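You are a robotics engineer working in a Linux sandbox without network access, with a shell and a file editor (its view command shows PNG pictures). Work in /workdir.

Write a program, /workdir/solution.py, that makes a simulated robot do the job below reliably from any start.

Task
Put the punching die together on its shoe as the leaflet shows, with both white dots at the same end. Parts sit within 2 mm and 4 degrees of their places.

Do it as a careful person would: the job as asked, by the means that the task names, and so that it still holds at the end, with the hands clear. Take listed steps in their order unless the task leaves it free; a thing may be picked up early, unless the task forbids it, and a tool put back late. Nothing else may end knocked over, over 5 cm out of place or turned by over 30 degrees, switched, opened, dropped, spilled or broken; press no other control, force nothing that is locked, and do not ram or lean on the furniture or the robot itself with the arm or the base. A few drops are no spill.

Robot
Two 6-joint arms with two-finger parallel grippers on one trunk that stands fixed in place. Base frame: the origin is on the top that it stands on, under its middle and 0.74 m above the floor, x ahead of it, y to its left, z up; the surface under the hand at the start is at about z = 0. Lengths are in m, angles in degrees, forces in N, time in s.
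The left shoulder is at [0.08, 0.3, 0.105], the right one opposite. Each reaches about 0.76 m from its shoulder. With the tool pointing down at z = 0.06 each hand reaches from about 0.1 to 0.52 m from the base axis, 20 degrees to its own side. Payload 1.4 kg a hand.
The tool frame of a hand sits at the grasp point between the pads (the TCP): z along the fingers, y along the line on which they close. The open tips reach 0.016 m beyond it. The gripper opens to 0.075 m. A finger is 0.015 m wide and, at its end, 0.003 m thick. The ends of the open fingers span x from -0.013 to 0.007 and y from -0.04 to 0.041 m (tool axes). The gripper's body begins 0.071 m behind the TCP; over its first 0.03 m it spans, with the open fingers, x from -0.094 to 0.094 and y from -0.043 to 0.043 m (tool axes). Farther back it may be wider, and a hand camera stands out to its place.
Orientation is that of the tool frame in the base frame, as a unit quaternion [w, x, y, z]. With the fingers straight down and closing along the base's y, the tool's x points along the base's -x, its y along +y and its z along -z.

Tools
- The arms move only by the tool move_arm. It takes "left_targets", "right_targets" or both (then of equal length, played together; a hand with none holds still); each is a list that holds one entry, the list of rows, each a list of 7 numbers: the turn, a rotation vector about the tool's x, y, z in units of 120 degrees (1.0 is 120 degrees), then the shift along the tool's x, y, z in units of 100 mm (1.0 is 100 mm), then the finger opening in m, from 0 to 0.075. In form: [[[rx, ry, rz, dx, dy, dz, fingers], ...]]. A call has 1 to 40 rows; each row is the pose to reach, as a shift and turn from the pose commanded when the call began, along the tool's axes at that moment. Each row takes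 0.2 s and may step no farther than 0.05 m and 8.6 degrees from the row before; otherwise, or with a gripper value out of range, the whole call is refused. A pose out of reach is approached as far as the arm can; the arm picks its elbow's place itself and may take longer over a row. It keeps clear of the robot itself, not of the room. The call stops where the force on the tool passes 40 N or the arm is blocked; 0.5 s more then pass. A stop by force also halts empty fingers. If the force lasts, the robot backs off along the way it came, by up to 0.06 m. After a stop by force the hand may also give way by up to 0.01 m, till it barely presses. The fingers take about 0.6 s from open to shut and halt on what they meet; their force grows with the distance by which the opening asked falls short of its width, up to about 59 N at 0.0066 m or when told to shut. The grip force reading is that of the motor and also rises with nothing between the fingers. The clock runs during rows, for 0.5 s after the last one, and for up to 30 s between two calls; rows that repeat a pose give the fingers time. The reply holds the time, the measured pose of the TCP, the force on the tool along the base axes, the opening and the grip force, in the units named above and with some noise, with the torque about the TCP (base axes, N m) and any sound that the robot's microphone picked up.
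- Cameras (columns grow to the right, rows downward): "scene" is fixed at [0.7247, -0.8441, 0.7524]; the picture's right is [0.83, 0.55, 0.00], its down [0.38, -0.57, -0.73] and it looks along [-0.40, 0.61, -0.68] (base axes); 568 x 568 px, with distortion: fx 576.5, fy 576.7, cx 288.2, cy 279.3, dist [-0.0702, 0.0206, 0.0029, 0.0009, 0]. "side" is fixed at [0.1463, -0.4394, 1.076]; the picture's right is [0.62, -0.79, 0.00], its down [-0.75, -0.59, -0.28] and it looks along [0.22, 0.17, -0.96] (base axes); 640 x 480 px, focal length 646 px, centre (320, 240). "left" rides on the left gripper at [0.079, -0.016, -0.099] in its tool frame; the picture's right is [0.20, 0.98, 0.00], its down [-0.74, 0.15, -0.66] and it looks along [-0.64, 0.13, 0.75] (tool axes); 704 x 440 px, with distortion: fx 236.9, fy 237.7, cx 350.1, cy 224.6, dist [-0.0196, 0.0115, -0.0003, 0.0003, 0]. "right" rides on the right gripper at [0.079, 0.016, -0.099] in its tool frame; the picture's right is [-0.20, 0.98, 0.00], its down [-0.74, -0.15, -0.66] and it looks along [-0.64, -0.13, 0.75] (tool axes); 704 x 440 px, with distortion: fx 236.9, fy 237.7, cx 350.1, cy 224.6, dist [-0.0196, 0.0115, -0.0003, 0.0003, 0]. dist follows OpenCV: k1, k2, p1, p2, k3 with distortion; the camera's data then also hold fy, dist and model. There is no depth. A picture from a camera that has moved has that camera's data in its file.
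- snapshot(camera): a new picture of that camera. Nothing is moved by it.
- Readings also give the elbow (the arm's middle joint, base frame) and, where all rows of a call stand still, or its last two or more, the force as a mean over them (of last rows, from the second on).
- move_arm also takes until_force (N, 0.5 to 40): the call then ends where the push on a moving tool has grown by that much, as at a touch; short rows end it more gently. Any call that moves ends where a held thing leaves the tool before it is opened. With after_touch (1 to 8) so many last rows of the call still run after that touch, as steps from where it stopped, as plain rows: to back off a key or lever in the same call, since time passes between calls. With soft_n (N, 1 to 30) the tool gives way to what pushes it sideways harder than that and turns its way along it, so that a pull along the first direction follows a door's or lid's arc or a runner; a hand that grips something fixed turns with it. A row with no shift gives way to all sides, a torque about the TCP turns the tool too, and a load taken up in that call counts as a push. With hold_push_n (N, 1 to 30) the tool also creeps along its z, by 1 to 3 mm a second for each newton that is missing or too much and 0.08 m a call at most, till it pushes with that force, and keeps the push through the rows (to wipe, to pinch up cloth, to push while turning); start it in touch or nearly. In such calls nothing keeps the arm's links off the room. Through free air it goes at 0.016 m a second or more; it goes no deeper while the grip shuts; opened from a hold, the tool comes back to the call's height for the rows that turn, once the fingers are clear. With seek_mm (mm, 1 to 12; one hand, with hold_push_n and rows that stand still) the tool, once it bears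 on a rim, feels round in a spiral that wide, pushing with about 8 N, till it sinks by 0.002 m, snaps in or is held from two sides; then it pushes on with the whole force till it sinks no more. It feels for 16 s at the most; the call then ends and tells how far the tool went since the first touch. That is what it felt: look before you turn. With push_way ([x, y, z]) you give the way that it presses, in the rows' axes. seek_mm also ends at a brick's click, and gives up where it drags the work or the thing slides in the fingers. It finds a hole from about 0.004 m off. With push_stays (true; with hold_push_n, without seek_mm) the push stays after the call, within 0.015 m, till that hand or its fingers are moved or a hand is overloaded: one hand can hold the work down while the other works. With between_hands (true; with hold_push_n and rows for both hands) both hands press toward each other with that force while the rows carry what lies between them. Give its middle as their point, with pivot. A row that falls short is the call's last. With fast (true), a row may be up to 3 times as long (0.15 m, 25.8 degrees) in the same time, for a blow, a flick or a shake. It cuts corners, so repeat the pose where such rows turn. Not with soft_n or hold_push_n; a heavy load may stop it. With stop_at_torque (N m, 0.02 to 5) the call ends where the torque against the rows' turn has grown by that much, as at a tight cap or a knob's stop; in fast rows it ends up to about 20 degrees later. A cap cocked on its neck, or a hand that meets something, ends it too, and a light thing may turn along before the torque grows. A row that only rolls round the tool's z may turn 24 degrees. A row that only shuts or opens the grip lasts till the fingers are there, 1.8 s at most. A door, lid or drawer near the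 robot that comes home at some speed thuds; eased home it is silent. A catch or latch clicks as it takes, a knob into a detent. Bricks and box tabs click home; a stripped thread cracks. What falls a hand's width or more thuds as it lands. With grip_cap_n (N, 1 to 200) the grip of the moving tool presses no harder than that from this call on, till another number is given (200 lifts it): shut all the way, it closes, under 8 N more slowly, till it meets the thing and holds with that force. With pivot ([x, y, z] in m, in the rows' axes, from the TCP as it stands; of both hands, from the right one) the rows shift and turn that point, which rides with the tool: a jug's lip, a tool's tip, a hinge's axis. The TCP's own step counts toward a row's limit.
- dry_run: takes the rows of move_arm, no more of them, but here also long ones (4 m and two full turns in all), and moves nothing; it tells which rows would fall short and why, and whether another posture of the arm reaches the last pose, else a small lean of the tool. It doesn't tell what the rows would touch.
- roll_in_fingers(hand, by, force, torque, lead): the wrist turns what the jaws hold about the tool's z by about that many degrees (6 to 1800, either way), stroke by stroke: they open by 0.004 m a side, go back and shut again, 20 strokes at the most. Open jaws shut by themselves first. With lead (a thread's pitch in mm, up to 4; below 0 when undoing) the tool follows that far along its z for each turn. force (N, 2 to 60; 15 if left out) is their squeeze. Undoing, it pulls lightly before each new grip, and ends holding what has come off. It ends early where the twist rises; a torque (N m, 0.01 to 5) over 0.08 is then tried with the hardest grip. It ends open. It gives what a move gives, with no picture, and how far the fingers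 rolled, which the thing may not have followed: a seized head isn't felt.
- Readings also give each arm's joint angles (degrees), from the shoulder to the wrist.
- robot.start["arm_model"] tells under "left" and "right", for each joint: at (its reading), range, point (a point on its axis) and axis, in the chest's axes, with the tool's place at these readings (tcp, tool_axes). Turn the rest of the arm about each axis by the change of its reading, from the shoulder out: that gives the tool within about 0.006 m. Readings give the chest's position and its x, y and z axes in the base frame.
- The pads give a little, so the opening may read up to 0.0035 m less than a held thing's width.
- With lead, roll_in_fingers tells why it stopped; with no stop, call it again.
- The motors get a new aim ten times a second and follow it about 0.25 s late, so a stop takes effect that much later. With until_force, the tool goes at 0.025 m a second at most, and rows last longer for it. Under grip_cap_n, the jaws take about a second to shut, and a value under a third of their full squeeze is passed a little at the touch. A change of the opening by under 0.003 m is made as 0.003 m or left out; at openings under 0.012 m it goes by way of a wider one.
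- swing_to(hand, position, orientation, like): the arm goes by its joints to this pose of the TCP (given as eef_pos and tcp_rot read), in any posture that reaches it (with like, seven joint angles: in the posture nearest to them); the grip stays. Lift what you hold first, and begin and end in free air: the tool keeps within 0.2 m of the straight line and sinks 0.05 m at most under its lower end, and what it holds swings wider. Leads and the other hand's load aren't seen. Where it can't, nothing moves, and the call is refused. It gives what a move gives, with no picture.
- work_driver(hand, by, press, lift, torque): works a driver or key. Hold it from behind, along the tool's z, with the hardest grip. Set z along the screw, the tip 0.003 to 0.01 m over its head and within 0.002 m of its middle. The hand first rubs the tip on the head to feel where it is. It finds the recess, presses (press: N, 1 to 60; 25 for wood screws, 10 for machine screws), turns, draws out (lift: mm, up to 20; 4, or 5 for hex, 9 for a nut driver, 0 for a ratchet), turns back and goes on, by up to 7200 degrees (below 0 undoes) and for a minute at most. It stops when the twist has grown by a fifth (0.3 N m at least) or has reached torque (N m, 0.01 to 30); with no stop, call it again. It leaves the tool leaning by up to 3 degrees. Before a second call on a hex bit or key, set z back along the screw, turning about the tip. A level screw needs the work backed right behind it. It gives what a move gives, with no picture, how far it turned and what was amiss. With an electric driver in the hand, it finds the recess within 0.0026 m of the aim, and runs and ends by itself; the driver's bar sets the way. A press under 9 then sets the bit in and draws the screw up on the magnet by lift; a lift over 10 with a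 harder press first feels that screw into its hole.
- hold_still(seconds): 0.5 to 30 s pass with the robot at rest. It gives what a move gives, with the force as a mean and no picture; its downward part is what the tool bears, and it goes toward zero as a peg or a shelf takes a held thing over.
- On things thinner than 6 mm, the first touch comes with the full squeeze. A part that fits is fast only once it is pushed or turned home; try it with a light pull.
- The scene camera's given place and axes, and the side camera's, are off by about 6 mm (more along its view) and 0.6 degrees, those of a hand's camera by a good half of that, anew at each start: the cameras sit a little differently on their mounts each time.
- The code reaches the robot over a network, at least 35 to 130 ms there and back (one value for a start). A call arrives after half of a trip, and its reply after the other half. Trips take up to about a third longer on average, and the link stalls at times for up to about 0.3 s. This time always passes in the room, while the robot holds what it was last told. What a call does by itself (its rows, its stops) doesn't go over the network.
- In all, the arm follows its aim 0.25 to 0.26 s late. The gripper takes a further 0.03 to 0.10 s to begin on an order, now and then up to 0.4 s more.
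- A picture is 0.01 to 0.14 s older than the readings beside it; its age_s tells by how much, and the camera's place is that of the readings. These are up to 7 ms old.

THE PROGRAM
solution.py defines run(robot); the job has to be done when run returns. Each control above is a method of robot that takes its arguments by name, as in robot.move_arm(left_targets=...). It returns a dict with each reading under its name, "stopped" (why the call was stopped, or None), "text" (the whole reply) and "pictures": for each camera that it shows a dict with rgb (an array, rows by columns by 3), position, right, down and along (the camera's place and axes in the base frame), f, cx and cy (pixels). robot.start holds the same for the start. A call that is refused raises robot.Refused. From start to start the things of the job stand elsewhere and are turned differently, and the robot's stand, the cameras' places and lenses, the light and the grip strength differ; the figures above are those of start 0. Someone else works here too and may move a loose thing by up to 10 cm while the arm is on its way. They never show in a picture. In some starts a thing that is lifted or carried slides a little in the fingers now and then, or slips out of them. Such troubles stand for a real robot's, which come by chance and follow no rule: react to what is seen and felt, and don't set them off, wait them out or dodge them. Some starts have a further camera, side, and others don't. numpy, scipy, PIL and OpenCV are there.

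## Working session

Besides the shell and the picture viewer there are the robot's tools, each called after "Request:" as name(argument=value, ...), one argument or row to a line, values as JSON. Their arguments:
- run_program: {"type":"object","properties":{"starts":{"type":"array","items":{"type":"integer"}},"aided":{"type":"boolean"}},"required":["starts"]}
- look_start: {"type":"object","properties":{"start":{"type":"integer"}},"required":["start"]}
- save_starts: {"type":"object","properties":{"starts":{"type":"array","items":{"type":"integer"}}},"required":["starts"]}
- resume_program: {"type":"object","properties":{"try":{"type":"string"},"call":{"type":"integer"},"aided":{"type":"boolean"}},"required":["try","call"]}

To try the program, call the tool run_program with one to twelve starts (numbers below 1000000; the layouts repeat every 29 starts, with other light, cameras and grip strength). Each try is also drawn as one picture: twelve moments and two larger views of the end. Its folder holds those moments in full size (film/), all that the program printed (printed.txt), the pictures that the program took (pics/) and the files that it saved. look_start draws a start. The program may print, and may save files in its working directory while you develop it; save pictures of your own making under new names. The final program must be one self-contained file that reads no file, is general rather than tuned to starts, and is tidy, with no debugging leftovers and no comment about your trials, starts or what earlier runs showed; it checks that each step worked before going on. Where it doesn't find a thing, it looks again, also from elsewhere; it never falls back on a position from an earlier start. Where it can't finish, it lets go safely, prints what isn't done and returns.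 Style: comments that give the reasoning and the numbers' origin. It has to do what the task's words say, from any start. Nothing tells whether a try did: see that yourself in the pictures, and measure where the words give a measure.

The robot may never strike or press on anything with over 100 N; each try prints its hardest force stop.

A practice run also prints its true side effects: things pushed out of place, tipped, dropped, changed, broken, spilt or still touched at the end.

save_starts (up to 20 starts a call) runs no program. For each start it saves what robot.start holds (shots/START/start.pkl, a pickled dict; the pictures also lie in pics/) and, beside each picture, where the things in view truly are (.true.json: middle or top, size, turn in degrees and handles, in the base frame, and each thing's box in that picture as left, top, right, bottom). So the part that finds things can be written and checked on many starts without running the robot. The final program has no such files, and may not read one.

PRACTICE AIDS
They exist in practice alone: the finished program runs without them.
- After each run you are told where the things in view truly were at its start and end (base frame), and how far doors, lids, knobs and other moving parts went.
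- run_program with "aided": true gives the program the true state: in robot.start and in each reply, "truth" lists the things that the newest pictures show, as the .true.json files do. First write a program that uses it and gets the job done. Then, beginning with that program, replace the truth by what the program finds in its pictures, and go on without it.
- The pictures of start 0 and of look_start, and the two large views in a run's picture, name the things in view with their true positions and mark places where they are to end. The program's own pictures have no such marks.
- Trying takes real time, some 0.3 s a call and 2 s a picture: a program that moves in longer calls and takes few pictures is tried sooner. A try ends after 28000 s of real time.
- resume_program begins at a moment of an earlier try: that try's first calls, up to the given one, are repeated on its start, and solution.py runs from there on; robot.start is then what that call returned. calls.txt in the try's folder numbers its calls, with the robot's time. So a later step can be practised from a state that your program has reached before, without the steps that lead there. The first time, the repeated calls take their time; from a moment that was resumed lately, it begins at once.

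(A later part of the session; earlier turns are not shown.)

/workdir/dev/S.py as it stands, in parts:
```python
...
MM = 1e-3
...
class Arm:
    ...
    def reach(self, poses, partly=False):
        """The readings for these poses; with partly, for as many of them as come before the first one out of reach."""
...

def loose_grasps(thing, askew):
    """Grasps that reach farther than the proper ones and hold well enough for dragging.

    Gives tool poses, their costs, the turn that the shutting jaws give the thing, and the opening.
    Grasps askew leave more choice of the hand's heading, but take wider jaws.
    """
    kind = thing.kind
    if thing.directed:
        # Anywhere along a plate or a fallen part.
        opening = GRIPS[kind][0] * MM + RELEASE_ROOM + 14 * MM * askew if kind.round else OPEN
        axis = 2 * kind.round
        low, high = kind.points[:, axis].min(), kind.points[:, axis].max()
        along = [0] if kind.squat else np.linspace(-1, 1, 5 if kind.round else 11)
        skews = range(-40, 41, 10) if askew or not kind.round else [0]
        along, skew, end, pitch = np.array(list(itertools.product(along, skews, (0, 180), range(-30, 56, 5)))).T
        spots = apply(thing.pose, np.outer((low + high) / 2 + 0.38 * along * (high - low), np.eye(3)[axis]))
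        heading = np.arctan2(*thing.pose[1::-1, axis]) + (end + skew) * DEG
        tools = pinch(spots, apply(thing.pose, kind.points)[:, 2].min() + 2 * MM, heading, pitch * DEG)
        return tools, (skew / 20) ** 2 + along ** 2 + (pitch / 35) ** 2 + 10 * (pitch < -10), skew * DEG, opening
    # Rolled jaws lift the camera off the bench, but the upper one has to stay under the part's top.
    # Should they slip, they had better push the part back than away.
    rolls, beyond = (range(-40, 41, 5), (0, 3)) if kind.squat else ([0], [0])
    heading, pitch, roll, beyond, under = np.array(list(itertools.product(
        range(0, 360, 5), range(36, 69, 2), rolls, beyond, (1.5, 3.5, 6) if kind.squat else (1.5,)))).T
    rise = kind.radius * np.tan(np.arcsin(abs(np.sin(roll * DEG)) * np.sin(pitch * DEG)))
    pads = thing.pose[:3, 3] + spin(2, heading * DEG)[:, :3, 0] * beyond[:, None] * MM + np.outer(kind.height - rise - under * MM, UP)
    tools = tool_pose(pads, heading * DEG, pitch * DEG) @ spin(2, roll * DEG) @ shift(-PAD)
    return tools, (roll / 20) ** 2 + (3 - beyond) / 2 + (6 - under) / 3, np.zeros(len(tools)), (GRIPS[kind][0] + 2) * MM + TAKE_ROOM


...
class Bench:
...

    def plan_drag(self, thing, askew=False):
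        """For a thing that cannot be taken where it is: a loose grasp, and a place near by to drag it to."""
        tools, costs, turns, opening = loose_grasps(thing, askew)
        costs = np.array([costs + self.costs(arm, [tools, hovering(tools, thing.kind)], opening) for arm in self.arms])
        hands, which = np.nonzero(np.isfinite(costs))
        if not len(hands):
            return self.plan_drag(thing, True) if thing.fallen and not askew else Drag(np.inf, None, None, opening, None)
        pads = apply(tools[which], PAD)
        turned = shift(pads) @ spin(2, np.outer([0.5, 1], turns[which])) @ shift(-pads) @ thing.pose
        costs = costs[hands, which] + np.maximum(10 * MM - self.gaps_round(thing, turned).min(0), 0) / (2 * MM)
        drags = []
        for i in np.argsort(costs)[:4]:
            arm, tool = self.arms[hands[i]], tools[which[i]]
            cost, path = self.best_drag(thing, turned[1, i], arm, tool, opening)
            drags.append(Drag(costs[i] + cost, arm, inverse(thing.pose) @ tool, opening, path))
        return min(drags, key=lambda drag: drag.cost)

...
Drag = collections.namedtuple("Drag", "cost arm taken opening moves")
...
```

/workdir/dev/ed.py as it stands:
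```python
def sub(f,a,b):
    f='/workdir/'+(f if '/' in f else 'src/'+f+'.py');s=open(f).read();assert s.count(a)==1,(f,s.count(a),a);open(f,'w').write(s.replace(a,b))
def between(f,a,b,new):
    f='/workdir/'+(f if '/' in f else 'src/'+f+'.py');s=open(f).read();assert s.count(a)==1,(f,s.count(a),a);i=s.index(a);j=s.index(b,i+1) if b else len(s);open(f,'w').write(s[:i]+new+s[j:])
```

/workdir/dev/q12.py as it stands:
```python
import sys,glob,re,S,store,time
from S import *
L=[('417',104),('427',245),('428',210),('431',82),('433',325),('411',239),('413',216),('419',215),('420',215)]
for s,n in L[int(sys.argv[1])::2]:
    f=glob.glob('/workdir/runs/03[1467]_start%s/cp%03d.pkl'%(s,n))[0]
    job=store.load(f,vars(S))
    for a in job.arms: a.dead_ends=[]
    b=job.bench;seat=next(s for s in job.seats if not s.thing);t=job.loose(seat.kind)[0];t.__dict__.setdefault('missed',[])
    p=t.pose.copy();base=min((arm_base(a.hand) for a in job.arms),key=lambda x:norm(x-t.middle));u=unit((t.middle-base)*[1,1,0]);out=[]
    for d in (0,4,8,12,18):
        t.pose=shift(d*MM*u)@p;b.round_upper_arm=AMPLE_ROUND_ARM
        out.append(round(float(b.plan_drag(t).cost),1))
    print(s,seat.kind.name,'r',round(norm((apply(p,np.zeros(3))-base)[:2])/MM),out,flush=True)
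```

```bash
cd /workdir && cat > dev/x2.py <<'EOF'
from ed import *
sub('70_plan','def loose_grasps(thing, askew):','def loose_grasps(thing, makeshift):')
sub('70_plan','''    Grasps askew leave more choice of the hand's heading, but take wider jaws.
''','''    Makeshift grasps hold less well: askew on a fallen part, or short of a standing one's middle, for 1 cm more reach.
''')
sub('70_plan','14 * MM * askew if kind.round','14 * MM * makeshift if kind.round')
sub('70_plan','if askew or not kind.round else [0]','if makeshift or not kind.round else [0]')
sub('70_plan','(range(-40, 41, 5), (0, 3)) if kind.squat','(range(-40, 41, 5), (-6, -3) if makeshift else (0, 3)) if kind.squat')
sub('70_plan','def plan_drag(self, thing, askew=False):','def plan_drag(self, thing, makeshift=False):')
sub('70_plan','loose_grasps(thing, askew)\n        costs','loose_grasps(thing, makeshift)\n        costs')
sub('70_plan','return self.plan_drag(thing, True) if thing.fallen and not askew else Drag(np.inf, None, None, opening, None)','return Drag(np.inf, None, None, opening, None) if makeshift else self.plan_drag(thing, True)')
EOF
cd dev && python3 x2.py && cd .. && grep -n askew src/*; ./go.sh none 0; sed -n 1,400p src/80_job.py
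```

```text
src/70_plan.py:60:    Makeshift grasps hold less well: askew on a fallen part, or short of a standing one's middle, for 1 cm more reach.
# ---------------------------------------------------------------------------
# The job.
# ---------------------------------------------------------------------------

# Postures of the right arm from which its camera sees its half of the bench; the turned wrists are for the calibration.
SURVEY = np.array([(0, -20, 110, 80, 0, 0), (65, -15, 82, 81, 0, 0), (80, -19, 95, 83, -30, 75), (45, -19, 95, 83, -30, 75),
                   (5, -19, 95, 83, -30, 75), (10, -19, 95, 83, 30, -75), (50, -19, 95, 83, 30, -75),
                   (35, -15, 82, 81, 0, 0), (5, -15, 82, 81, 0, 0), (-25, -15, 82, 81, 0, 0)]) * DEG
PARTS = [step[0] for step in STEPS]
# The edge support of a thing that is where it is thought to be is mostly over CLEAR. Of nothing it is about 0.1,
# and of the same thing in another posture it can be anything in between.
THERE, CLEAR = 0.23, 0.42
SPARE_ROUNDS = 36  # carries and fresh tries beyond one for each part
PATIENCE = 3000  # seconds on the robot's clock; the job takes about 900
# The buttons are push fits. At these openings both fingertips stand on their tops.
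TAMPING = {SMALL_BUTTON: 11 * MM, LARGE_BUTTON: 17 * MM}


class Missing(Trouble):
    def __init__(self, thing):
        super().__init__(f"the {thing.kind.name} is not where it was")
        self.thing = thing


def level(pose, z):
    return standing(*pose[:2, 3], yaw_of(pose), z)


def holds(arm, kind):
    """The pads give, so a part reads up to 3.5 mm thinner than it is."""
    return -4.5 < arm.width / MM - GRIPS[kind][0] < 2


def confirm(thing, support):
    """A weak match will do only once the thing has been looked for from other sides and found there again."""
    clear = 0.8 * CLEAR if thing.kind is PILLAR else CLEAR  # a pillar's edges are faint
    if support < (THERE if thing.doubted else clear):
        raise Missing(thing)


class Entrance:
    """The odds of where each foot of a held part will go in, in that part's axes; a plate has two feet.

    They are best where the pictures put them, and pictures tell only half as much along the line of sight as across it.
    """

    def __init__(self, feet, expected, chamfer, sight):
        self.feet, self.chamfer = feet, chamfer
        self.offsets = np.moveaxis(np.indices((55, 55)) - 27, 0, -1) * 0.15 * chamfer
        errors = (self.offsets - expected[:, None, None]) / (0.5 * MM)
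        unlikely = norm(errors) ** 2 - 0.75 * (errors @ sight) ** 2
        self.odds = np.exp(-unlikely / 2) + 0.05 * np.exp(-unlikely / 12)
        if len(feet) > 1:  # a try may push a pillar's top anywhere within its play
            self.odds += 0.04 * (norm(self.offsets) < 2.2 * MM)

    def likeliest(self):
        """The move of the part that has the best chance; two feet have to shift alike along the line between them."""
        chances = np.array([cv2.GaussianBlur(odds, (0, 0), 5) for odds in self.odds])
        row = chances.max(2).prod(0).argmax()
        offsets = self.offsets[row, chances[:, row].argmax(1)]
        turn = (offsets[-1, 1] - offsets[0, 1]) / (self.feet[-1, 0] - self.feet[0, 0] or 1)
        return shift(*offsets.mean(0)) @ spin(2, turn)

    def learn(self, move, sunk):
        """A blocked foot rules out what lies within the chamfer's width. One that sank well below the other was right."""
        tried = (apply(move, self.feet) - self.feet)[:, None, None, :2]
        factor = np.interp(sunk - max(sunk.min(), 0), [0.6 * MM, 2 * MM], [0.1, 3])[:, None, None]
        self.odds *= 1 + (factor - 1) * np.exp(-(norm(self.offsets - tried) / self.chamfer) ** 4)


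class Job:
    def __init__(self, robot):
        self.robot = robot
        self.arms = [Arm(robot, hand) for hand in SIDE]
        self.calibration = Calibration(self.arms)
        self.bench = Bench(self.arms)
        self.shoe, self.seats = None, []
        self.arm = self.arms[0]  # the one at work
        self.lost = []  # things that have to be looked for
        self.bumps = 0  # how often an arm was stopped on what should have been a free way
        self.carry = None  # the carry that may be taken up again with what is in the fingers
        self.way_out = None  # while its fingers are among the parts, the pose to which it can go straight back

    def watch_the_clock(self):
        if max(arm.time for arm in self.arms) > PATIENCE:
            raise Hopeless("it has taken three times as long as it should")

    # Seeing

    def snapshot(self, arm):
        return Picture(arm, self.robot.snapshot(camera=arm.hand)["pictures"][arm.hand])

    def look(self):
        """A picture whose pose is tied to all earlier ones by the grain that they share."""
        picture = self.snapshot(self.arm)
        self.calibration.add(picture, 0.02, 5)
        self.calibration.solve((4, 1.5, 0.6, 0.6))
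        if self.arm.held:
            self.arm.held.pose = picture.tool @ self.arm.in_hand
        trace("look", self, picture)
        return picture

    def survey(self):
        for arm in self.arms:
            arm.follow([SURVEY[0]])
        for arm in self.arms:
            s, pictures = SIDE[arm.hand], []
            for posture in SURVEY:
                arm.follow([posture * [s, 1, 1, 1, s, s]], rest=3)
                pictures.append(self.snapshot(arm))
                self.calibration.add(pictures[-1], 0.08)
            self.calibration.tips += [(pictures[0],) + tip for tip in fingertip_pixels(pictures)]
        self.calibration.solve((20, 10, 5, 2, 1, 0.6, 0.6, 0.6))
        self.calibration.pin()
        sweep = Sweep(list(self.calibration.pictures), BENCH_LOW, BENCH_HIGH)
        for _ in range(2):  # a thing that another one half hides is made out once that other one is known
            self.bench.things += sweep.find(self.unseen(), self.bench.things)
        self.bench.map_clutter(sweep)
        trace("survey", self)

    def unseen(self):
        wanted = collections.Counter([LEAFLET, SHOE, RACK] + PARTS)
        return list((wanted - collections.Counter(thing.kind for thing in self.bench.things)).elements())

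    def take_stock(self):
        """Whatever was hidden from the survey is looked for at once, or the arms might knock it over."""
        for kind in self.unseen():
            if kind not in (LEAFLET, RACK):
                tallest = max(self.bench.things, key=lambda thing: (thing.kind is PILLAR, thing.kind.height))
                self.search(kind, tallest.middle[:2], 0.13)
        self.shoe = next(thing for thing in self.bench.things if thing.kind is SHOE)
        self.seats = [Seat(self.shoe, *step) for step in STEPS]

    def views_of(self, spot, height):
        """Pictures of the bench round a spot from both sides, with hand and load kept over that height."""
        arm = self.arm
        base = arm_base(arm.hand)[:2]
        heading, radius = np.arctan2(*(spot - base)[::-1]), np.clip(norm(spot - base) - 0.07, 0.2, 0.52)
        pictures = []
        for side in (-1, 1):
            turn = heading + side * 0.06 / radius
            place = base + radius * np.array([np.cos(turn), np.sin(turn)])
            tools = [tool_pose([*place, z], heading - side * 15 * DEG, pitch * DEG)
                     for z in (0.12, 0.16, 0.2, 0.25) for pitch in (10, 25, 35)]
            postures = np.array([q for q in arm.joints_at(np.array(tools)) if within_range(q)] + [np.r_[turn, FOLDED[1:]]])
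            loaded = arm.held is not None
            centres, radii = robot_balls(arm, postures, OPEN, loaded)
            good = ((centres[..., 2] - radii).min(-1) > height) & (self.bench.room(arm, postures, OPEN, loaded) > 0.015)
            if good.any():
                self.travel(arm.pose_at(postures[good.argmax()]))
                if not arm.held and arm.opening < OPEN:
                    arm.set_opening(OPEN)
                pictures.append(self.look())
        return pictures

    def is_bare(self, seat, thing, picture):
        """Whether a spring shows its colour where a punch should hide it. By its edges, its rim may pass for the punch's head."""
        spring = thing.kind in PUNCHES and self.guide_of(seat.guide)
        if not spring:
            return False
        ring = apply(spring.thing.pose, circle(0.75 * spring.kind.radius, spring.kind.height))
        pixels = picture.project(ring)
        pixels = pixels[picture.inside(pixels, 2) & thing.hides(picture.eye, ring, -MM)]
        if len(pixels) < 6:
            return False
        # A bare top is 0.4 and more like its tint, a covered one 0.1 at most.
        return likeness(picture.sample(picture.tints_beside_wood(), pixels[None]), TINTS[spring.kind]).mean() > 0.3

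    def lodged_things(self, kind, pictures):
        """Things of that kind which the pictures may show on the way down to an empty seat, each with its score."""
        for seat in self.seats:
            if seat.kind is kind and not seat.thing:
                thing = Thing(kind, seat.pose)
                views = clear_views(pictures, thing, self.bench.things, 3)
                for picture in views:
                    thing = Thing(kind, self.along_guide(seat, thing, picture)[1])
                    fit = Fit([thing], views, spread_of(0.7, 1, 0 if kind.round else 0.2, 1), self.bench.things, reaches=(2.5, 1.5))
                    thing.pose = fit.move @ thing.pose
                    if seat.has_entered(thing) and not any(self.is_bare(seat, thing, view) for view in views):
                        yield score_of(fit, 0.6 if fit.support > CLEAR else 0.25), thing

    def search(self, kind, spot, height, ruled_out=()):
        """Looks for a thing round the likeliest spot, and then all over the bench."""
        spots = np.array(list(itertools.product((0.22, 0.45), np.linspace(-0.55, 0.55, 6))))
        spots = [spot] + sorted(spots, key=lambda other: norm(other - spot))
        others = self.bench.things + [thing for thing in self.bench.fixed if thing.kind is not WALL]
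        pictures, best, visited = [], (0, None), []
        while spots and best[0] < 1.5 * SURE:
            self.watch_the_clock()
            spot = spots.pop(0)
            visited.append(spot)
            if not self.arm.held:
                self.arm = min(self.arms, key=lambda arm: norm(spot - arm_base(arm.hand)[:2]) - 0.1 * (arm is self.arm))
            pictures = pictures[-4:] + self.views_of(spot, height)
            reach = 0.2 + kind.radius
            found = [*Sweep(pictures, spot - reach, spot + reach).anyhow(kind, others), *self.lodged_things(kind, pictures)]
            trace("search", kind, spot, found)
            for score, thing in found:
                within_reach = min(norm(thing.middle - arm_base(arm.hand)) for arm in self.arms) < 0.8
                if score > best[0] and within_reach and all(norm(thing.middle - place) > 0.01 for place in ruled_out):
                    best = score, thing
            # A doubtful find is looked at from close by before the search goes on.
            if best[0] > 0.75 * SURE and norm(np.array(visited) - best[1].middle[:2]).min() > 0.04:
                spots.insert(0, best[1].middle[:2])
        if best[0] < SURE:
            raise Hopeless(f"the {kind.name} cannot be found")
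        self.bench.things.append(best[1])
        return best[1]

    def find_again(self, thing):
        """Finds a thing that has been moved or has fallen. What has been fitted to the shoe moves with it."""
        group = self.assembly if thing is self.shoe else [thing]
        self.bench.things = [other for other in self.bench.things if other not in group]
        height = max(part.kind.height + part.pose[2, 3] for part in group) if thing is self.shoe else thing.kind.height
        found = self.search(thing.kind, thing.middle[:2], height + 0.03, [thing.middle] * (thing.doubted > 2))
        thing.doubted = thing.doubted + 1 if norm(found.middle - thing.middle) < 0.01 else 0
        move = found.pose @ inverse(thing.pose)
        self.bench.things[-1:] = group
        for part in group:
            part.pose = move @ part.pose

    @property
    def assembly(self):
        return [self.shoe] + [seat.thing for seat in self.seats if seat.thing]

    def loose(self, kind):
        return [thing for thing in self.bench.things if thing.kind is kind and thing not in self.assembly]

    @staticmethod
    def correct(picture, error):
        arm = picture.arm
        picture.pose, arm.local = error @ picture.pose, error @ arm.local
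        if arm.held:
            arm.held.pose = error @ arm.held.pose

    def measure_loose(self, thing, picture, gripped=False):
        """What seems to lift a thing is the camera's error, which is larger in a view too flat to show the grain."""
        height, yaw = 0.7 if picture.own.any() else 3, 3 * thing.directed
        if gripped:
            thing.pose = shift(-apply(inverse(picture.tool), thing.middle)[1] * picture.tool[:3, 1] * [1, 1, 0]) @ thing.pose
        fit = Fit([thing], [picture], spread_of(4, height, yaw), self.bench.things, thing.ground, search=14)
        if gripped:  # the jaws have centred it and hardly moved it otherwise, unless the picture clearly says so
            near = Fit([thing], [picture], spread_of(1, height, yaw), self.bench.things, thing.ground)
            fit = fit if fit.evidence > near.evidence + 8 else near
        trace("fit", "loose", thing, fit)
        if fit.count > 20 or not gripped:  # the shut fingers may hide what was left to be seen of it
            confirm(thing, fit.support)
        error = shift(-fit.x[5] * UP)
        thing.pose = error @ fit.move @ thing.pose
        self.correct(picture, error)

    def measure_assembly(self, picture, search=0):
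        """The shoe lies flat on the bench, so what seems to lift or tilt it is the camera's error as well."""
        things = self.assembly
        fit = Fit(things, [picture], spread_of(3 if search else 1, 0.5, 1, 0.12), self.bench.things, search=search)
        trace("fit", "assembly", self.shoe, fit)
        if fit.support < THERE:
            raise Missing(self.shoe)
        shoe = level(fit.move @ self.shoe.pose, 0)
        self.correct(picture, shoe @ inverse(fit.move @ self.shoe.pose))
        move = shoe @ inverse(self.shoe.pose)
        for thing in things:
            thing.pose = move @ thing.pose

    def measure_held(self, picture, before_push=None):
        """The pads fix a part across the jaws; it can only slide and swing between them.

        A push may swing it a little, which is followed from the picture before that push. Otherwise
        it is looked for afresh. Steel mirrors what is round it, so some of its edges are faint and a wrong
        pose may fit a few points better: the less likely a move, the more points it has to win by.
        """
        arm, thing, tool = picture.arm, picture.arm.held, picture.tool
        others = [other for other in self.bench.things if other is not thing]
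        anchor = standing(*apply(tool, PAD)[:2], np.arctan2(-tool[0, 1], tool[1, 1]), apply(tool, PAD)[2])
        if before_push and thing.kind.round:
            spread = [0, 2 * DEG, 0, 0.1 * MM, 0, 0.1 * MM]
            fit = Fit([thing], [picture], spread, others, anchor, reaches=(2, 1.5), earlier=before_push)
            trace("fit", "swung", thing, fit)
            if fit.support > 0.55:  # it is 0.6 and more where the edges could be followed
                thing.pose = fit.move @ thing.pose
                arm.in_hand = inverse(tool) @ thing.pose
                return
        sight = unit((apply(inverse(anchor), apply(thing.pose, thing.kind.height * UP))
                     - apply(inverse(anchor), picture.eye)) * [1, 0, 1])
        slides = (np.arange(-10, 11, 2.5)[:, None, None] * sight
                  + np.arange(-10, 10.1, 0.5)[:, None] * np.cross(sight, [0, 1, 0])).reshape(-1, 3) * MM
        slides, swings = shift(slides[norm(slides) < 10 * MM]), spin(1, np.arange(-14, 14.1, 0.5) * DEG)
        drops = shift(np.outer(np.arange(-over_fingertips(thing.kind), 10 * MM, 0.4 * MM), UP))
        yaw, tried = 0 if thing.kind.round else 0.7 * DEG, []
        # The margin, the moves, and what they leave open: swing (degrees), forward and up (mm).
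        for margin, moves, (swing, forward, up) in (
                (0, np.eye(4)[None], (0.3, 0.4, 0.5)), (12 if before_push else 4, drops, (0.3, 0.7, 2)),
                (12, slides, (0.5, 2, 2)), (10 if before_push else 14, swings, (1, 0.5, 0.5)),
                (22, slides[:, None] @ swings[::2], (0.5, 2, 2))):
            pose = best_move(thing, (anchor @ moves @ inverse(anchor)).reshape(-1, 4, 4), picture, others)
            spread = [0.3 * DEG, swing * DEG, yaw, forward * MM, 0.2 * MM, up * MM]
            fit = Fit([Thing(thing.kind, pose)], [picture], spread, others, anchor, reaches=(2.5, 1.5))
            tried.append((fit.evidence - margin, fit.move @ pose, fit))
        best = max(tried, key=lambda one: one[0])
        trace("inhand", thing, anchor, tried, best)
        thing.pose, arm.in_hand = best[1], inverse(tool) @ best[1]

    def measure_pillars(self, seat, carry):
        """The stripper plate may hold the pillars aslant in their play, up to 2 mm off at the top.

        The top plate will hide their tops and the punches, so these are looked at beforehand, from where it will be fitted.
        """
        self.arm = carry.arm
        self.travel(level(seat.pose, seat.hover) @ carry.left)
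        picture = self.look()
        self.measure_assembly(picture, 12)
        for punch in self.seats:
            if punch.thing and self.is_bare(punch, punch.thing, picture):
                raise Missing(punch.thing)
        for pillar in (other for other in self.seats if other.kind is PILLAR):
            pillar.thing.pose = pillar.pose
            fit = Fit([pillar.thing], [picture], spread_of(0.1, 0.1, 0, 0.6), self.bench.things, shift(10 * MM * UP) @ pillar.pose)
            trace("fit", "lean", pillar.thing, fit)
            if fit.support > THERE:
                pillar.thing.pose = fit.move @ pillar.pose

    def guide_of(self, kind):
        """The seat of the fitted part that has this entrance, if that part has any play on the shoe."""
        return next((other for other in self.seats if other.kind is kind and kind is not PILLAR and other.thing), None)

    def measure_all(self, seat, guide, search=0, pushed=False):
        earlier, picture = self.calibration.pictures[-1], self.look()
        self.measure_held(picture, earlier if pushed else None)
        self.measure_assembly(picture, search)
        owner = self.guide_of(guide)
        if owner:
            fit = Fit([owner.thing], [picture], spread_of(0.4, 0.1, 0 if guide.round else 0.2), self.bench.things, reaches=(2.5, 1.5))
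            trace("fit", "guide", owner.thing, fit)
            if guide.round and fit.support < THERE and fit.count > 30:
                raise Missing(owner.thing)
            owner.thing.pose = fit.move @ owner.thing.pose

    def in_line(self, seat, guide, height):
        """The part's pose with its foot at that height, in line with the part that guides it."""
        owner = self.guide_of(guide)
        pose = shift((height - seat.floor) * UP) @ seat.pose
        return level(owner.thing.pose @ inverse(owner.pose) @ pose if owner else pose, height)

    def along_guide(self, seat, thing, picture):
        """The edge support and the pose of the best fit between the seat and its entrance."""
        spread = spread_of(0.6 if thing.kind in PUNCHES else 0.3, 3, 0 if thing.kind.round else 0.2, 0.5)
        poses = [self.in_line(seat, seat.guide, z) for z in np.arange(seat.floor, seat.entry + 4 * MM, 4 * MM)]
        best = best_fit(thing, poses[:1], picture, spread, self.bench.things)
        if best[0] > 1.4 * CLEAR:
            return best
        best = best_fit(thing, poses, picture, spread, self.bench.things)
        if thing.kind.squat and seat.guide is not PILLAR:  # it may lean on the entrance's rim
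            on_rim = [self.in_line(seat, seat.guide, seat.entry - 1.5 * MM)]
            leaning = best_fit(thing, on_rim, picture, spread_of(1, 1.5, 0, 5), self.bench.things, reaches=(6, 4, 2.5, 1.5))
            if leaning[0] > best[0] + 0.12:
                return leaning
        return best

    def measure_seated(self, seat, thing):
        """Finds the part at its seat or over it."""
        picture = self.look()
        self.measure_assembly(picture)
        support, pose = self.along_guide(seat, thing, picture)
        trace("note", "proud", round((pose[2, 3] - seat.floor) / MM, 1), "lean", round(lean_of(pose) / DEG, 1), "support", round(support, 2))
        found = Thing(thing.kind, pose)
        entered = seat.has_entered(found) and not self.is_bare(seat, found, picture)
        if entered and support > THERE:
            thing.pose = pose
        if thing.kind is not TOP_PLATE:
            self.lost += self.gone_from_seats(picture)
        confirm(thing, support * entered)

    def gone_from_seats(self, picture):
        """Springs and punches stand loose, so each picture of a fitted part checks on them as well."""
        for seat in self.seats:
            if seat.thing and seat.kind.round and seat.floor > 30 * MM and not seat.thing.doubted:
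                fit = Fit([seat.thing], [picture], spread_of(0.7, 0.5, 0, 1), self.bench.things, reaches=(2.5, 1.5))
                trace("fit", "earlier", seat.thing, fit)
                if fit.count > 30 and fit.support < THERE or self.is_bare(seat, seat.thing, picture):
                    yield seat.thing

    # Moving

    def move(self, arm, goal):
        # A bias is mostly under 0.6 degrees. A much larger one was learnt in a touch, and would spoil a long way.
        if abs(arm.bias).max() > 1.5 * DEG:
            arm.aim_afresh()
        way = self.bench.way_to(arm, goal)
        try:
            arm.follow(way, rest=4)
        except Trouble as error:
            if "left the tool" not in str(error):
                arm.dead_ends.append(goal)
                self.bumps += 1
                if self.bumps > 3:
                    raise Hopeless(f"the arms keep meeting something that they cannot see ({error})") from error
            raise
        trace("travel", arm, goal)

    def park(self, arm):
```

```bash
cd /workdir; cd dev && (time timeout 500 python3 q12.py 0) 2>&1 | tail -9
```

```text
417 large button r 741 [17.3, 14.5, 15.8, 20.1, inf]
428 collar r 701 [7.9, 12.6, 12.5, inf, inf]
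433 yellow spring r 685 [8.2, 8.4, 7.5, 7.5, 7.5]
413 stripper plate r 592 [6.2, 6.5, 6.5, 6.7, 6.9]
420 stripper plate r 619 [10.4, 11.1, 13.3, inf, inf]

real	2m32.274s
user	3m47.740s
sys	0m0.733s
```

```bash
cd /workdir && sed -n 400,770p src/80_job.py
```

```text
    def park(self, arm):
        if abs(arm.q - arm.parked).max() > 4 * DEG:
            self.move(arm, arm.parked)

    def travel(self, tool):
        for other in self.arms:
            if other is not self.arm:
                self.park(other)
        self.move(self.arm, self.arm.reach(tool))

    def back_out(self, step=0.008):
        if self.way_out is not None:
            self.arm.glide(self.way_out, step, partly=True)
            self.way_out = None

    def hover_over(self, thing, carry, opening):
        self.arm = carry.arm
        self.arm.opening = opening
        self.travel(hovering(thing.pose @ carry.taken, thing.kind))
        self.measure_loose(thing, self.look())
        self.way_out = hovering(thing.pose @ carry.taken, thing.kind)

    def reach_for(self, thing, grasp):
        """From the way out, brings the open fingers down round a thing."""
        arm, tool = self.arm, thing.pose @ grasp
        away = (self.way_out - tool)[:3, 3]
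        arm.come_down(shift(0.7 * away) @ tool, 0.3 * away[2])
        arm.glide(shift(unit(away) * 5 * MM) @ tool, 0.008)
        if (arm.pose - arm.pose_at(arm.goal))[2, 3] > 4.5 * MM and arm.force > 15:  # more than friction accounts for
            arm.aim_afresh()
            raise Trouble(f"the gripper meets something on its way to the {thing.kind.name}")
        arm.glide(tool, 0.003, free=False)

    def close_on(self, thing, grasp):
        self.reach_for(thing, grasp)
        self.arm.set_opening(0)
        trace("note", f"width {self.arm.width / MM:.1f} of {GRIPS[thing.kind][0]:.1f}")
        if not holds(self.arm, thing.kind):
            raise Missing(thing)

    def take(self, thing, carry):
        arm, kind = carry.arm, thing.kind
        self.hover_over(thing, carry, GRIPS[kind][0] * MM + TAKE_ROOM)
        thing.missed.append(carry.index[:2])
        self.close_on(thing, carry.taken)
        thing.missed.clear()
        picture = self.look()
        thing.doubted = 1  # the fingers have felt it, so a weak match will do
        self.measure_loose(thing, picture, gripped=True)
        if kind is PILLAR:
            self.way_out = shift(OUT_OF_RACK * UP) @ thing.pose @ carry.taken
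        thing.pose, thing.doubted = thing.pose @ carry.taken @ inverse(carry.left), 0
        arm.held, arm.in_hand, self.carry = thing, inverse(picture.tool) @ thing.pose, carry
        trace("held", arm, carry)
        self.back_out(0.006)

    def drag(self, thing, drag):
        arm, planned = drag.arm, thing.pose
        self.hover_over(thing, drag, drag.opening)
        self.reach_for(thing, drag.taken)
        if thing.kind.round:
            # A stretched arm places its fingers poorly, and a hard pinch beside the middle would shoot the part away.
            thing.doubted = max(thing.doubted, 1)
            self.measure_loose(thing, self.look())
            arm.glide(thing.pose @ drag.taken, 0.002, free=False)
            arm.set_opening(0, squeeze=15)
        else:
            # Leaning fingers would climb a plate's edge, so they are kept down on the bench.
            arm.glide(shift(-3 * MM * UP) @ thing.pose @ drag.taken, 0.002, free=False)
            arm.press(PAD, 6)
            arm.set_opening(0)
        trace("note", f"width {arm.width / MM:.1f} of {GRIPS[thing.kind][0]:.1f}")
        trace("look", self, self.snapshot(arm))
        self.lost.append(thing)  # it may turn in so loose a grasp
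        if arm.width > 4 * MM:  # the thinnest thing, a punch's shank, reads 6 to 8 mm
            tools = drag.moves @ planned @ drag.taken
            arm.follow(arm.reach(tools), 0.01, free=False)
            thing.pose, self.way_out = drag.moves[-1] @ planned, hovering(tools[-1], thing.kind)
        arm.set_opening(drag.opening)
        self.back_out()

    def let_go(self):
        arm, kind = self.arm, self.arm.held.kind
        arm.held = self.carry = None
        arm.set_opening(GRIPS[kind][0] * MM + RELEASE_ROOM)
        self.back_out()

    def lower(self, pose, step):
        """Lowers the held thing toward a pose; gives how far the readings stay over it."""
        self.arm.glide(pose @ inverse(self.arm.in_hand), step, free=False)
        return self.arm.held.pose[2, 3] - pose[2, 3]

    def set_down(self, spot):
        arm, thing = self.arm, self.arm.held
        hover = hovering(spot @ inverse(arm.in_hand), thing.kind)
        self.travel(hover)
        self.measure_held(self.look())
        self.way_out = hover
        arm.come_down(shift(5 * MM * UP) @ spot @ inverse(arm.in_hand))
        self.lower(shift(-2 * MM * UP) @ spot, 1.5 * MM)
        arm.relax()
        thing.pose = level(thing.pose, 0)
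        self.let_go()

    def push_in(self, pose, depth):
        """Lowers the held part from over an entrance; gives the offset at which it met it, and how deep it got.

        A blocked wrist gives way sideways, which would swing a slender part between the pads. So that goes by
        short steps, and no farther once it is off its way by more than the 2 mm of a free move.
        """
        thing, misses = self.arm.held, []
        for z in np.linspace(1.5 * MM, depth, 5 if thing.kind.slender else 2):
            self.lower(shift(-z * UP) @ pose, 0.7 * MM)
            misses.append((thing.pose - pose)[:3, 3] + z * UP)
            if thing.kind.slender and norm(misses[-1]) > 2.6 * MM and z - misses[-1][2] < 3.3 * MM:
                break
        trace("note", "aside", round(norm((misses[-1] - misses[0])[:2]) / MM, 1))
        return misses[0][:2], z - misses[-1][2]

    def entrance(self, seat, entry, guide, chamfer):
        arm, frame = self.arm, inverse(self.in_line(seat, guide, entry))
        expected = seat.feet
        if seat.kind is TOP_PLATE:
            expected = [apply(frame @ other.thing.pose, PILLAR.height * UP) for other in self.seats if other.kind is PILLAR]
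        sight = unit(((frame @ arm.pose)[:3, :3] @ (PAD - arm.mount[:3, 3]))[:2])
        return Entrance(seat.feet, (expected - seat.feet)[:, :2], chamfer, sight)

    def find_way_in(self, seat, entry, guide):
        """Tries the held part at an entrance; gives whether it went in.

        The wrist is too soft to slide a part that bears on a rim, so each try begins over it.
        """
        arm, thing, first_hold = self.arm, self.arm.held, self.arm.in_hand
        narrow = guide is not seat.guide  # a punch's hole in the stripper plate, which one try in three finds
        entrance = self.entrance(seat, entry, guide, (0.65 if narrow else 1) * MM)
        for attempt in range(18 if narrow else 12):
            offset = entrance.likeliest()
            arm.come_down(self.in_line(seat, guide, entry + 5 * MM) @ offset @ inverse(arm.in_hand))
            self.measure_all(seat, guide, pushed=attempt > 0)
            if lean_of(inverse(first_hold) @ arm.in_hand) > 10 * DEG:  # the plan has no room for the hand to make up for that
                return False
            self.way_out = self.in_line(seat, seat.guide, seat.hover) @ inverse(arm.in_hand)
            target = self.in_line(seat, guide, entry) @ offset
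            for _ in range(3):
                arm.come_down(shift(3.5 * MM * UP) @ target @ inverse(arm.in_hand))
                if norm((thing.pose - target)[:2, 3]) < 1.4 * MM:
                    break
            miss, depth = self.push_in(target, min(7 * MM, entry - seat.floor + 1.5 * MM))
            tried = offset @ shift(*miss @ target[:2, :2])
            trace("note", "try", attempt, "offset", (apply(offset, seat.feet) - seat.feet)[:, :2].ravel() / MM, "tried", tried[:2, 3] / MM, "deep", round(depth / MM, 1))
            # Against a rim the readings still sink by 2 mm as the links bend; in doubt, a picture tells.
            if depth > 5 * MM and thing.kind.round:
                return True
            if thing.kind not in PUNCHES:
                self.measure_all(seat, guide, pushed=True)
                trace("note", "depth", (entry - apply(thing.pose, seat.feet)[:, 2]) / MM, "off", (apply(inverse(self.in_line(seat, guide, entry)) @ thing.pose, seat.feet) - seat.feet)[:, :2].ravel() / MM)
                if self.is_through(seat, entry):
                    return True
            sunk = entry - apply(thing.pose, seat.feet)[:, 2]
            entrance.learn(tried, sunk)
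            if depth < -2 * MM:  # it has met the entrance early, so it must have slid down in the fingers unseen
                arm.in_hand = arm.in_hand @ shift(sunk.mean() * UP)
        return False

    def is_through(self, seat, entry):
        """Whether the held part's foot is past an entrance's chamfer, or nearly half way down a shallow recess."""
        return apply(self.arm.held.pose, seat.feet)[:, 2].max() < entry - min(1.8 * MM, 0.4 * (entry - seat.floor))

    def slide(self, seat, guide, height):
        """Lowers the held part along its guides; gives whether it got to that height without binding."""
        start = self.arm.held.pose[2, 3]
        heights = np.linspace(start, min(height, start), 2 + int(max(start - height, 0) / 0.015))[1:]
        return all(self.lower(self.in_line(seat, guide, z), 3 * MM) < 5 * MM for z in heights)

    def insert(self, seat, drop):
        """Brings the held part through the entrances that are still ahead of it and down to its seat, and lets go.

        A part that will not go in is taken out again: let go on a rim, it might topple.
        """
        arm, thing = self.arm, self.arm.held
        for entry, guide in seat.entrances:
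            first = guide is seat.guide
            if not first and thing.pose[2, 3] > entry + 12 * MM and not self.slide(seat, seat.guide, entry + 11 * MM):
                raise Trouble(f"the {thing.kind.name} binds")
            if not (first and self.is_through(seat, entry - MM)) and not self.find_way_in(seat, entry, guide):
                raise Trouble(f"the {thing.kind.name} does not go in")
        if thing.kind in TAMPING:
            arm.press_home(arm.in_hand[:3, 3], seat.floor)
        elif thing.kind is PILLAR:
            self.slide(seat, guide, seat.floor - 1.5 * MM)
            arm.relax()
            # Only in its hole can it have gone all the way down; if it has stopped short, a picture has to tell.
            all_the_way = thing.pose[2, 3] < seat.floor + 3 * MM
            self.measure_all(seat, guide, pushed=True)
            trace("note", "pillar", all_the_way, (thing.pose - seat.pose)[:3, 3] / MM, round(lean_of(thing.pose) / DEG, 1))
            entered = all_the_way or seat.has_entered(thing) and self.is_through(seat, entry - 4 * MM)
            if not entered or lean_of(thing.pose) > 6 * DEG:
                raise Trouble("the pillar is not in its hole")
            if not all_the_way:
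                arm.press_home(arm.in_hand[:3, 3], seat.floor)
        else:
            # A part that binds is drawn back a little and looked at. One that has cocked rights itself best when let go.
            hold = arm.in_hand
            for _ in range(3):
                if lean_of(inverse(hold) @ arm.in_hand) > 4 * DEG or self.slide(seat, guide, seat.floor + drop - 1.5 * MM):
                    break
                self.lower(self.in_line(seat, guide, thing.pose[2, 3] + 5 * MM), 2 * MM)
                self.measure_all(seat, guide, pushed=True)
            arm.relax()
        self.let_go()

    def tamp(self, seat, thing, carry):
        """Presses on a part that stands proud with the fingertips' lower corners."""
        arm = self.arm
        tool = level(thing.pose, 0) @ carry.left
        corner = max(FINGER[[0, 2]] * [1, 0, 1], key=lambda point: -apply(tool, point)[2])
        tool = shift(apply(thing.pose, thing.kind.height * UP) - apply(tool, corner)) @ tool
        arm.set_opening(TAMPING[thing.kind])
        arm.come_down(shift(4 * MM * UP) @ tool)
        arm.glide(shift(-3 * MM * UP) @ tool, 0.002, free=False)
        arm.press_home(corner, seat.floor + thing.kind.height)
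        arm.glide(shift(15 * MM * UP) @ tool, 0.006)
        arm.set_opening(GRIPS[thing.kind][0] * MM + TAKE_ROOM)

    def fit(self, seat, carry):
        arm, thing = self.arm, self.arm.held
        self.travel(level(seat.pose, seat.hover) @ inverse(arm.in_hand))
        self.measure_all(seat, seat.guide, 12)
        self.way_out = self.in_line(seat, seat.guide, seat.hover) @ inverse(arm.in_hand)
        self.insert(seat, carry.drop)
        self.is_home(seat, thing)

    def is_home(self, seat, thing):
        self.measure_seated(seat, thing)
        # The fingertips may have met the shoe before a button was home, so at the least sign of that it is tamped.
        doubtful = thing.kind in TAMPING and not seat.helped and thing.pose[2, 3] > seat.floor + 0.6 * MM
        if seat.is_filled_by(thing) and not doubtful:
            seat.thing, thing.doubted = thing, 0
            if seat.floor < 30 * MM:  # the shoe itself locates it, better than a picture does
                thing.pose = seat.pose
        return seat.thing is thing

    def help_down(self, seat, thing):
        """A part that has stopped short of its seat is pressed down, or taken and fitted again."""
        carry = self.bench.fitting(thing, seat)[0]
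        if not np.isfinite(carry.cost):  # later parts are in the way, so the pictures of the search have to do
            if not seat.is_filled_by(thing):
                raise Hopeless(f"the {thing.kind.name} is not home and cannot be reached")
            seat.thing = thing
            return
        arm = self.arm = carry.arm
        arm.opening = GRIPS[thing.kind][0] * MM + RELEASE_ROOM
        over = self.in_line(seat, seat.guide, max(seat.hover, thing.pose[2, 3] + over_fingertips(thing.kind) + 10 * MM)) @ carry.left
        self.travel(over)
        if self.is_home(seat, thing):
            return
        seat.helped += 1
        if seat.helped > 6:
            raise Hopeless(f"the {thing.kind.name} stays {(thing.pose[2, 3] - seat.floor) / MM:.0f} mm over its seat")
        self.way_out = over
        if thing.kind in TAMPING and thing.pose[2, 3] < seat.entry - 2.5 * MM:
            self.tamp(seat, thing, carry)
            self.back_out()
        else:
            self.close_on(thing, carry.left)
            arm.held, arm.in_hand, self.carry = thing, inverse(arm.pose) @ thing.pose, carry
            self.measure_all(seat, seat.guide)
            self.insert(seat, carry.drop)
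        self.is_home(seat, thing)

    def fill(self, seat):
        """One carry toward filling the seat, or another one for the same kind of part."""
        if self.arm.held:
            # After a mishap a part is put down and taken afresh, unless it was the shoe that had been moved.
            carry, self.carry = self.carry, None
            if carry and carry.spot is None and self.arm.held.kind is seat.kind and self.bench.still_fits(carry, seat):
                return self.fit(seat, carry)
            return self.set_down(self.bench.spot_for(self.arm))
        things = self.loose(seat.kind)
        for thing, other in itertools.product(things, self.seats):
            if other.kind is thing.kind and not other.thing and other.has_entered(thing):
                return self.help_down(other, thing)
        carry, thing = self.bench.choose(things, seat)
        trace("plan", seat, thing, carry)
        if not np.isfinite(carry.cost):
            raise Hopeless(f"there is no way to bring the {thing.kind.name} to its place")
        if isinstance(carry, Drag):
            return self.drag(thing, carry)
        if thing.kind is TOP_PLATE and carry.spot is None:
            self.measure_pillars(seat, carry)
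        self.take(thing, carry)
        return self.fit(seat, carry) if carry.spot is None else self.set_down(carry.spot)

    def recover(self, trouble):
        """Gets the hand clear, and notes what has to be looked for."""
        arm = self.arm
        if not isinstance(trouble, Missing):
            self.carry = None
        elif trouble.thing not in self.lost:
            self.lost.append(trouble.thing)
        if arm.held:
            arm.set_opening(0)
            if not holds(arm, arm.held.kind):
                self.lost.append(arm.held)
                arm.held = None
        if not arm.held and arm.opening == 0:
            arm.set_opening(arm.width + TAKE_ROOM)
        self.back_out()

    def work(self):
        trouble = None
        for _ in range(len(STEPS) + SPARE_ROUNDS):
            try:
                if trouble:
                    self.recover(trouble)
                    trouble = None
                if not self.bench.things:
                    self.survey()
                if not self.seats:
                    self.take_stock()
                for seat in self.seats:
                    # A punch falls with its spring.
                    fallen = seat.kind in PUNCHES and not self.guide_of(seat.guide)
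                    if fallen and seat.thing and seat.thing not in self.lost:
                        self.lost.insert(0, seat.thing)
                    if seat.thing in self.lost:
                        seat.thing = None
                while self.lost:
                    self.find_again(self.lost[-1])
                    self.lost.pop()
                seat = next((seat for seat in self.seats if not seat.thing), None)
                if seat is None:
                    return
                self.watch_the_clock()
                trace("checkpoint", self)
                self.fill(seat)
            except Trouble as error:
                trace("trouble", self, error)
                trouble = error
        raise Hopeless(f"too much went wrong; last of all, {trouble}")

    def leave(self):
        """Puts down what is still held and takes both hands away."""
        for _ in range(4):
            try:
                self.recover(None)
                if self.arm.held:
                    self.set_down(self.bench.spot_for(self.arm))
                for arm in self.arms:
                    self.park(arm)
                return
            except (Trouble, Hopeless) as error:
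                print("While leaving:", error)


def run(robot):
    job = Job(robot)
    try:
        job.work()
    except (Hopeless, ArithmeticError, LookupError, ValueError, cv2.error) as reason:  # a fit may break down on an odd picture
        print(f"Not done: {reason}.")
        print("Still to be fitted:", ", ".join(seat.kind.name for seat in job.seats if not seat.thing) or "all parts")
    finally:
        job.leave()
```

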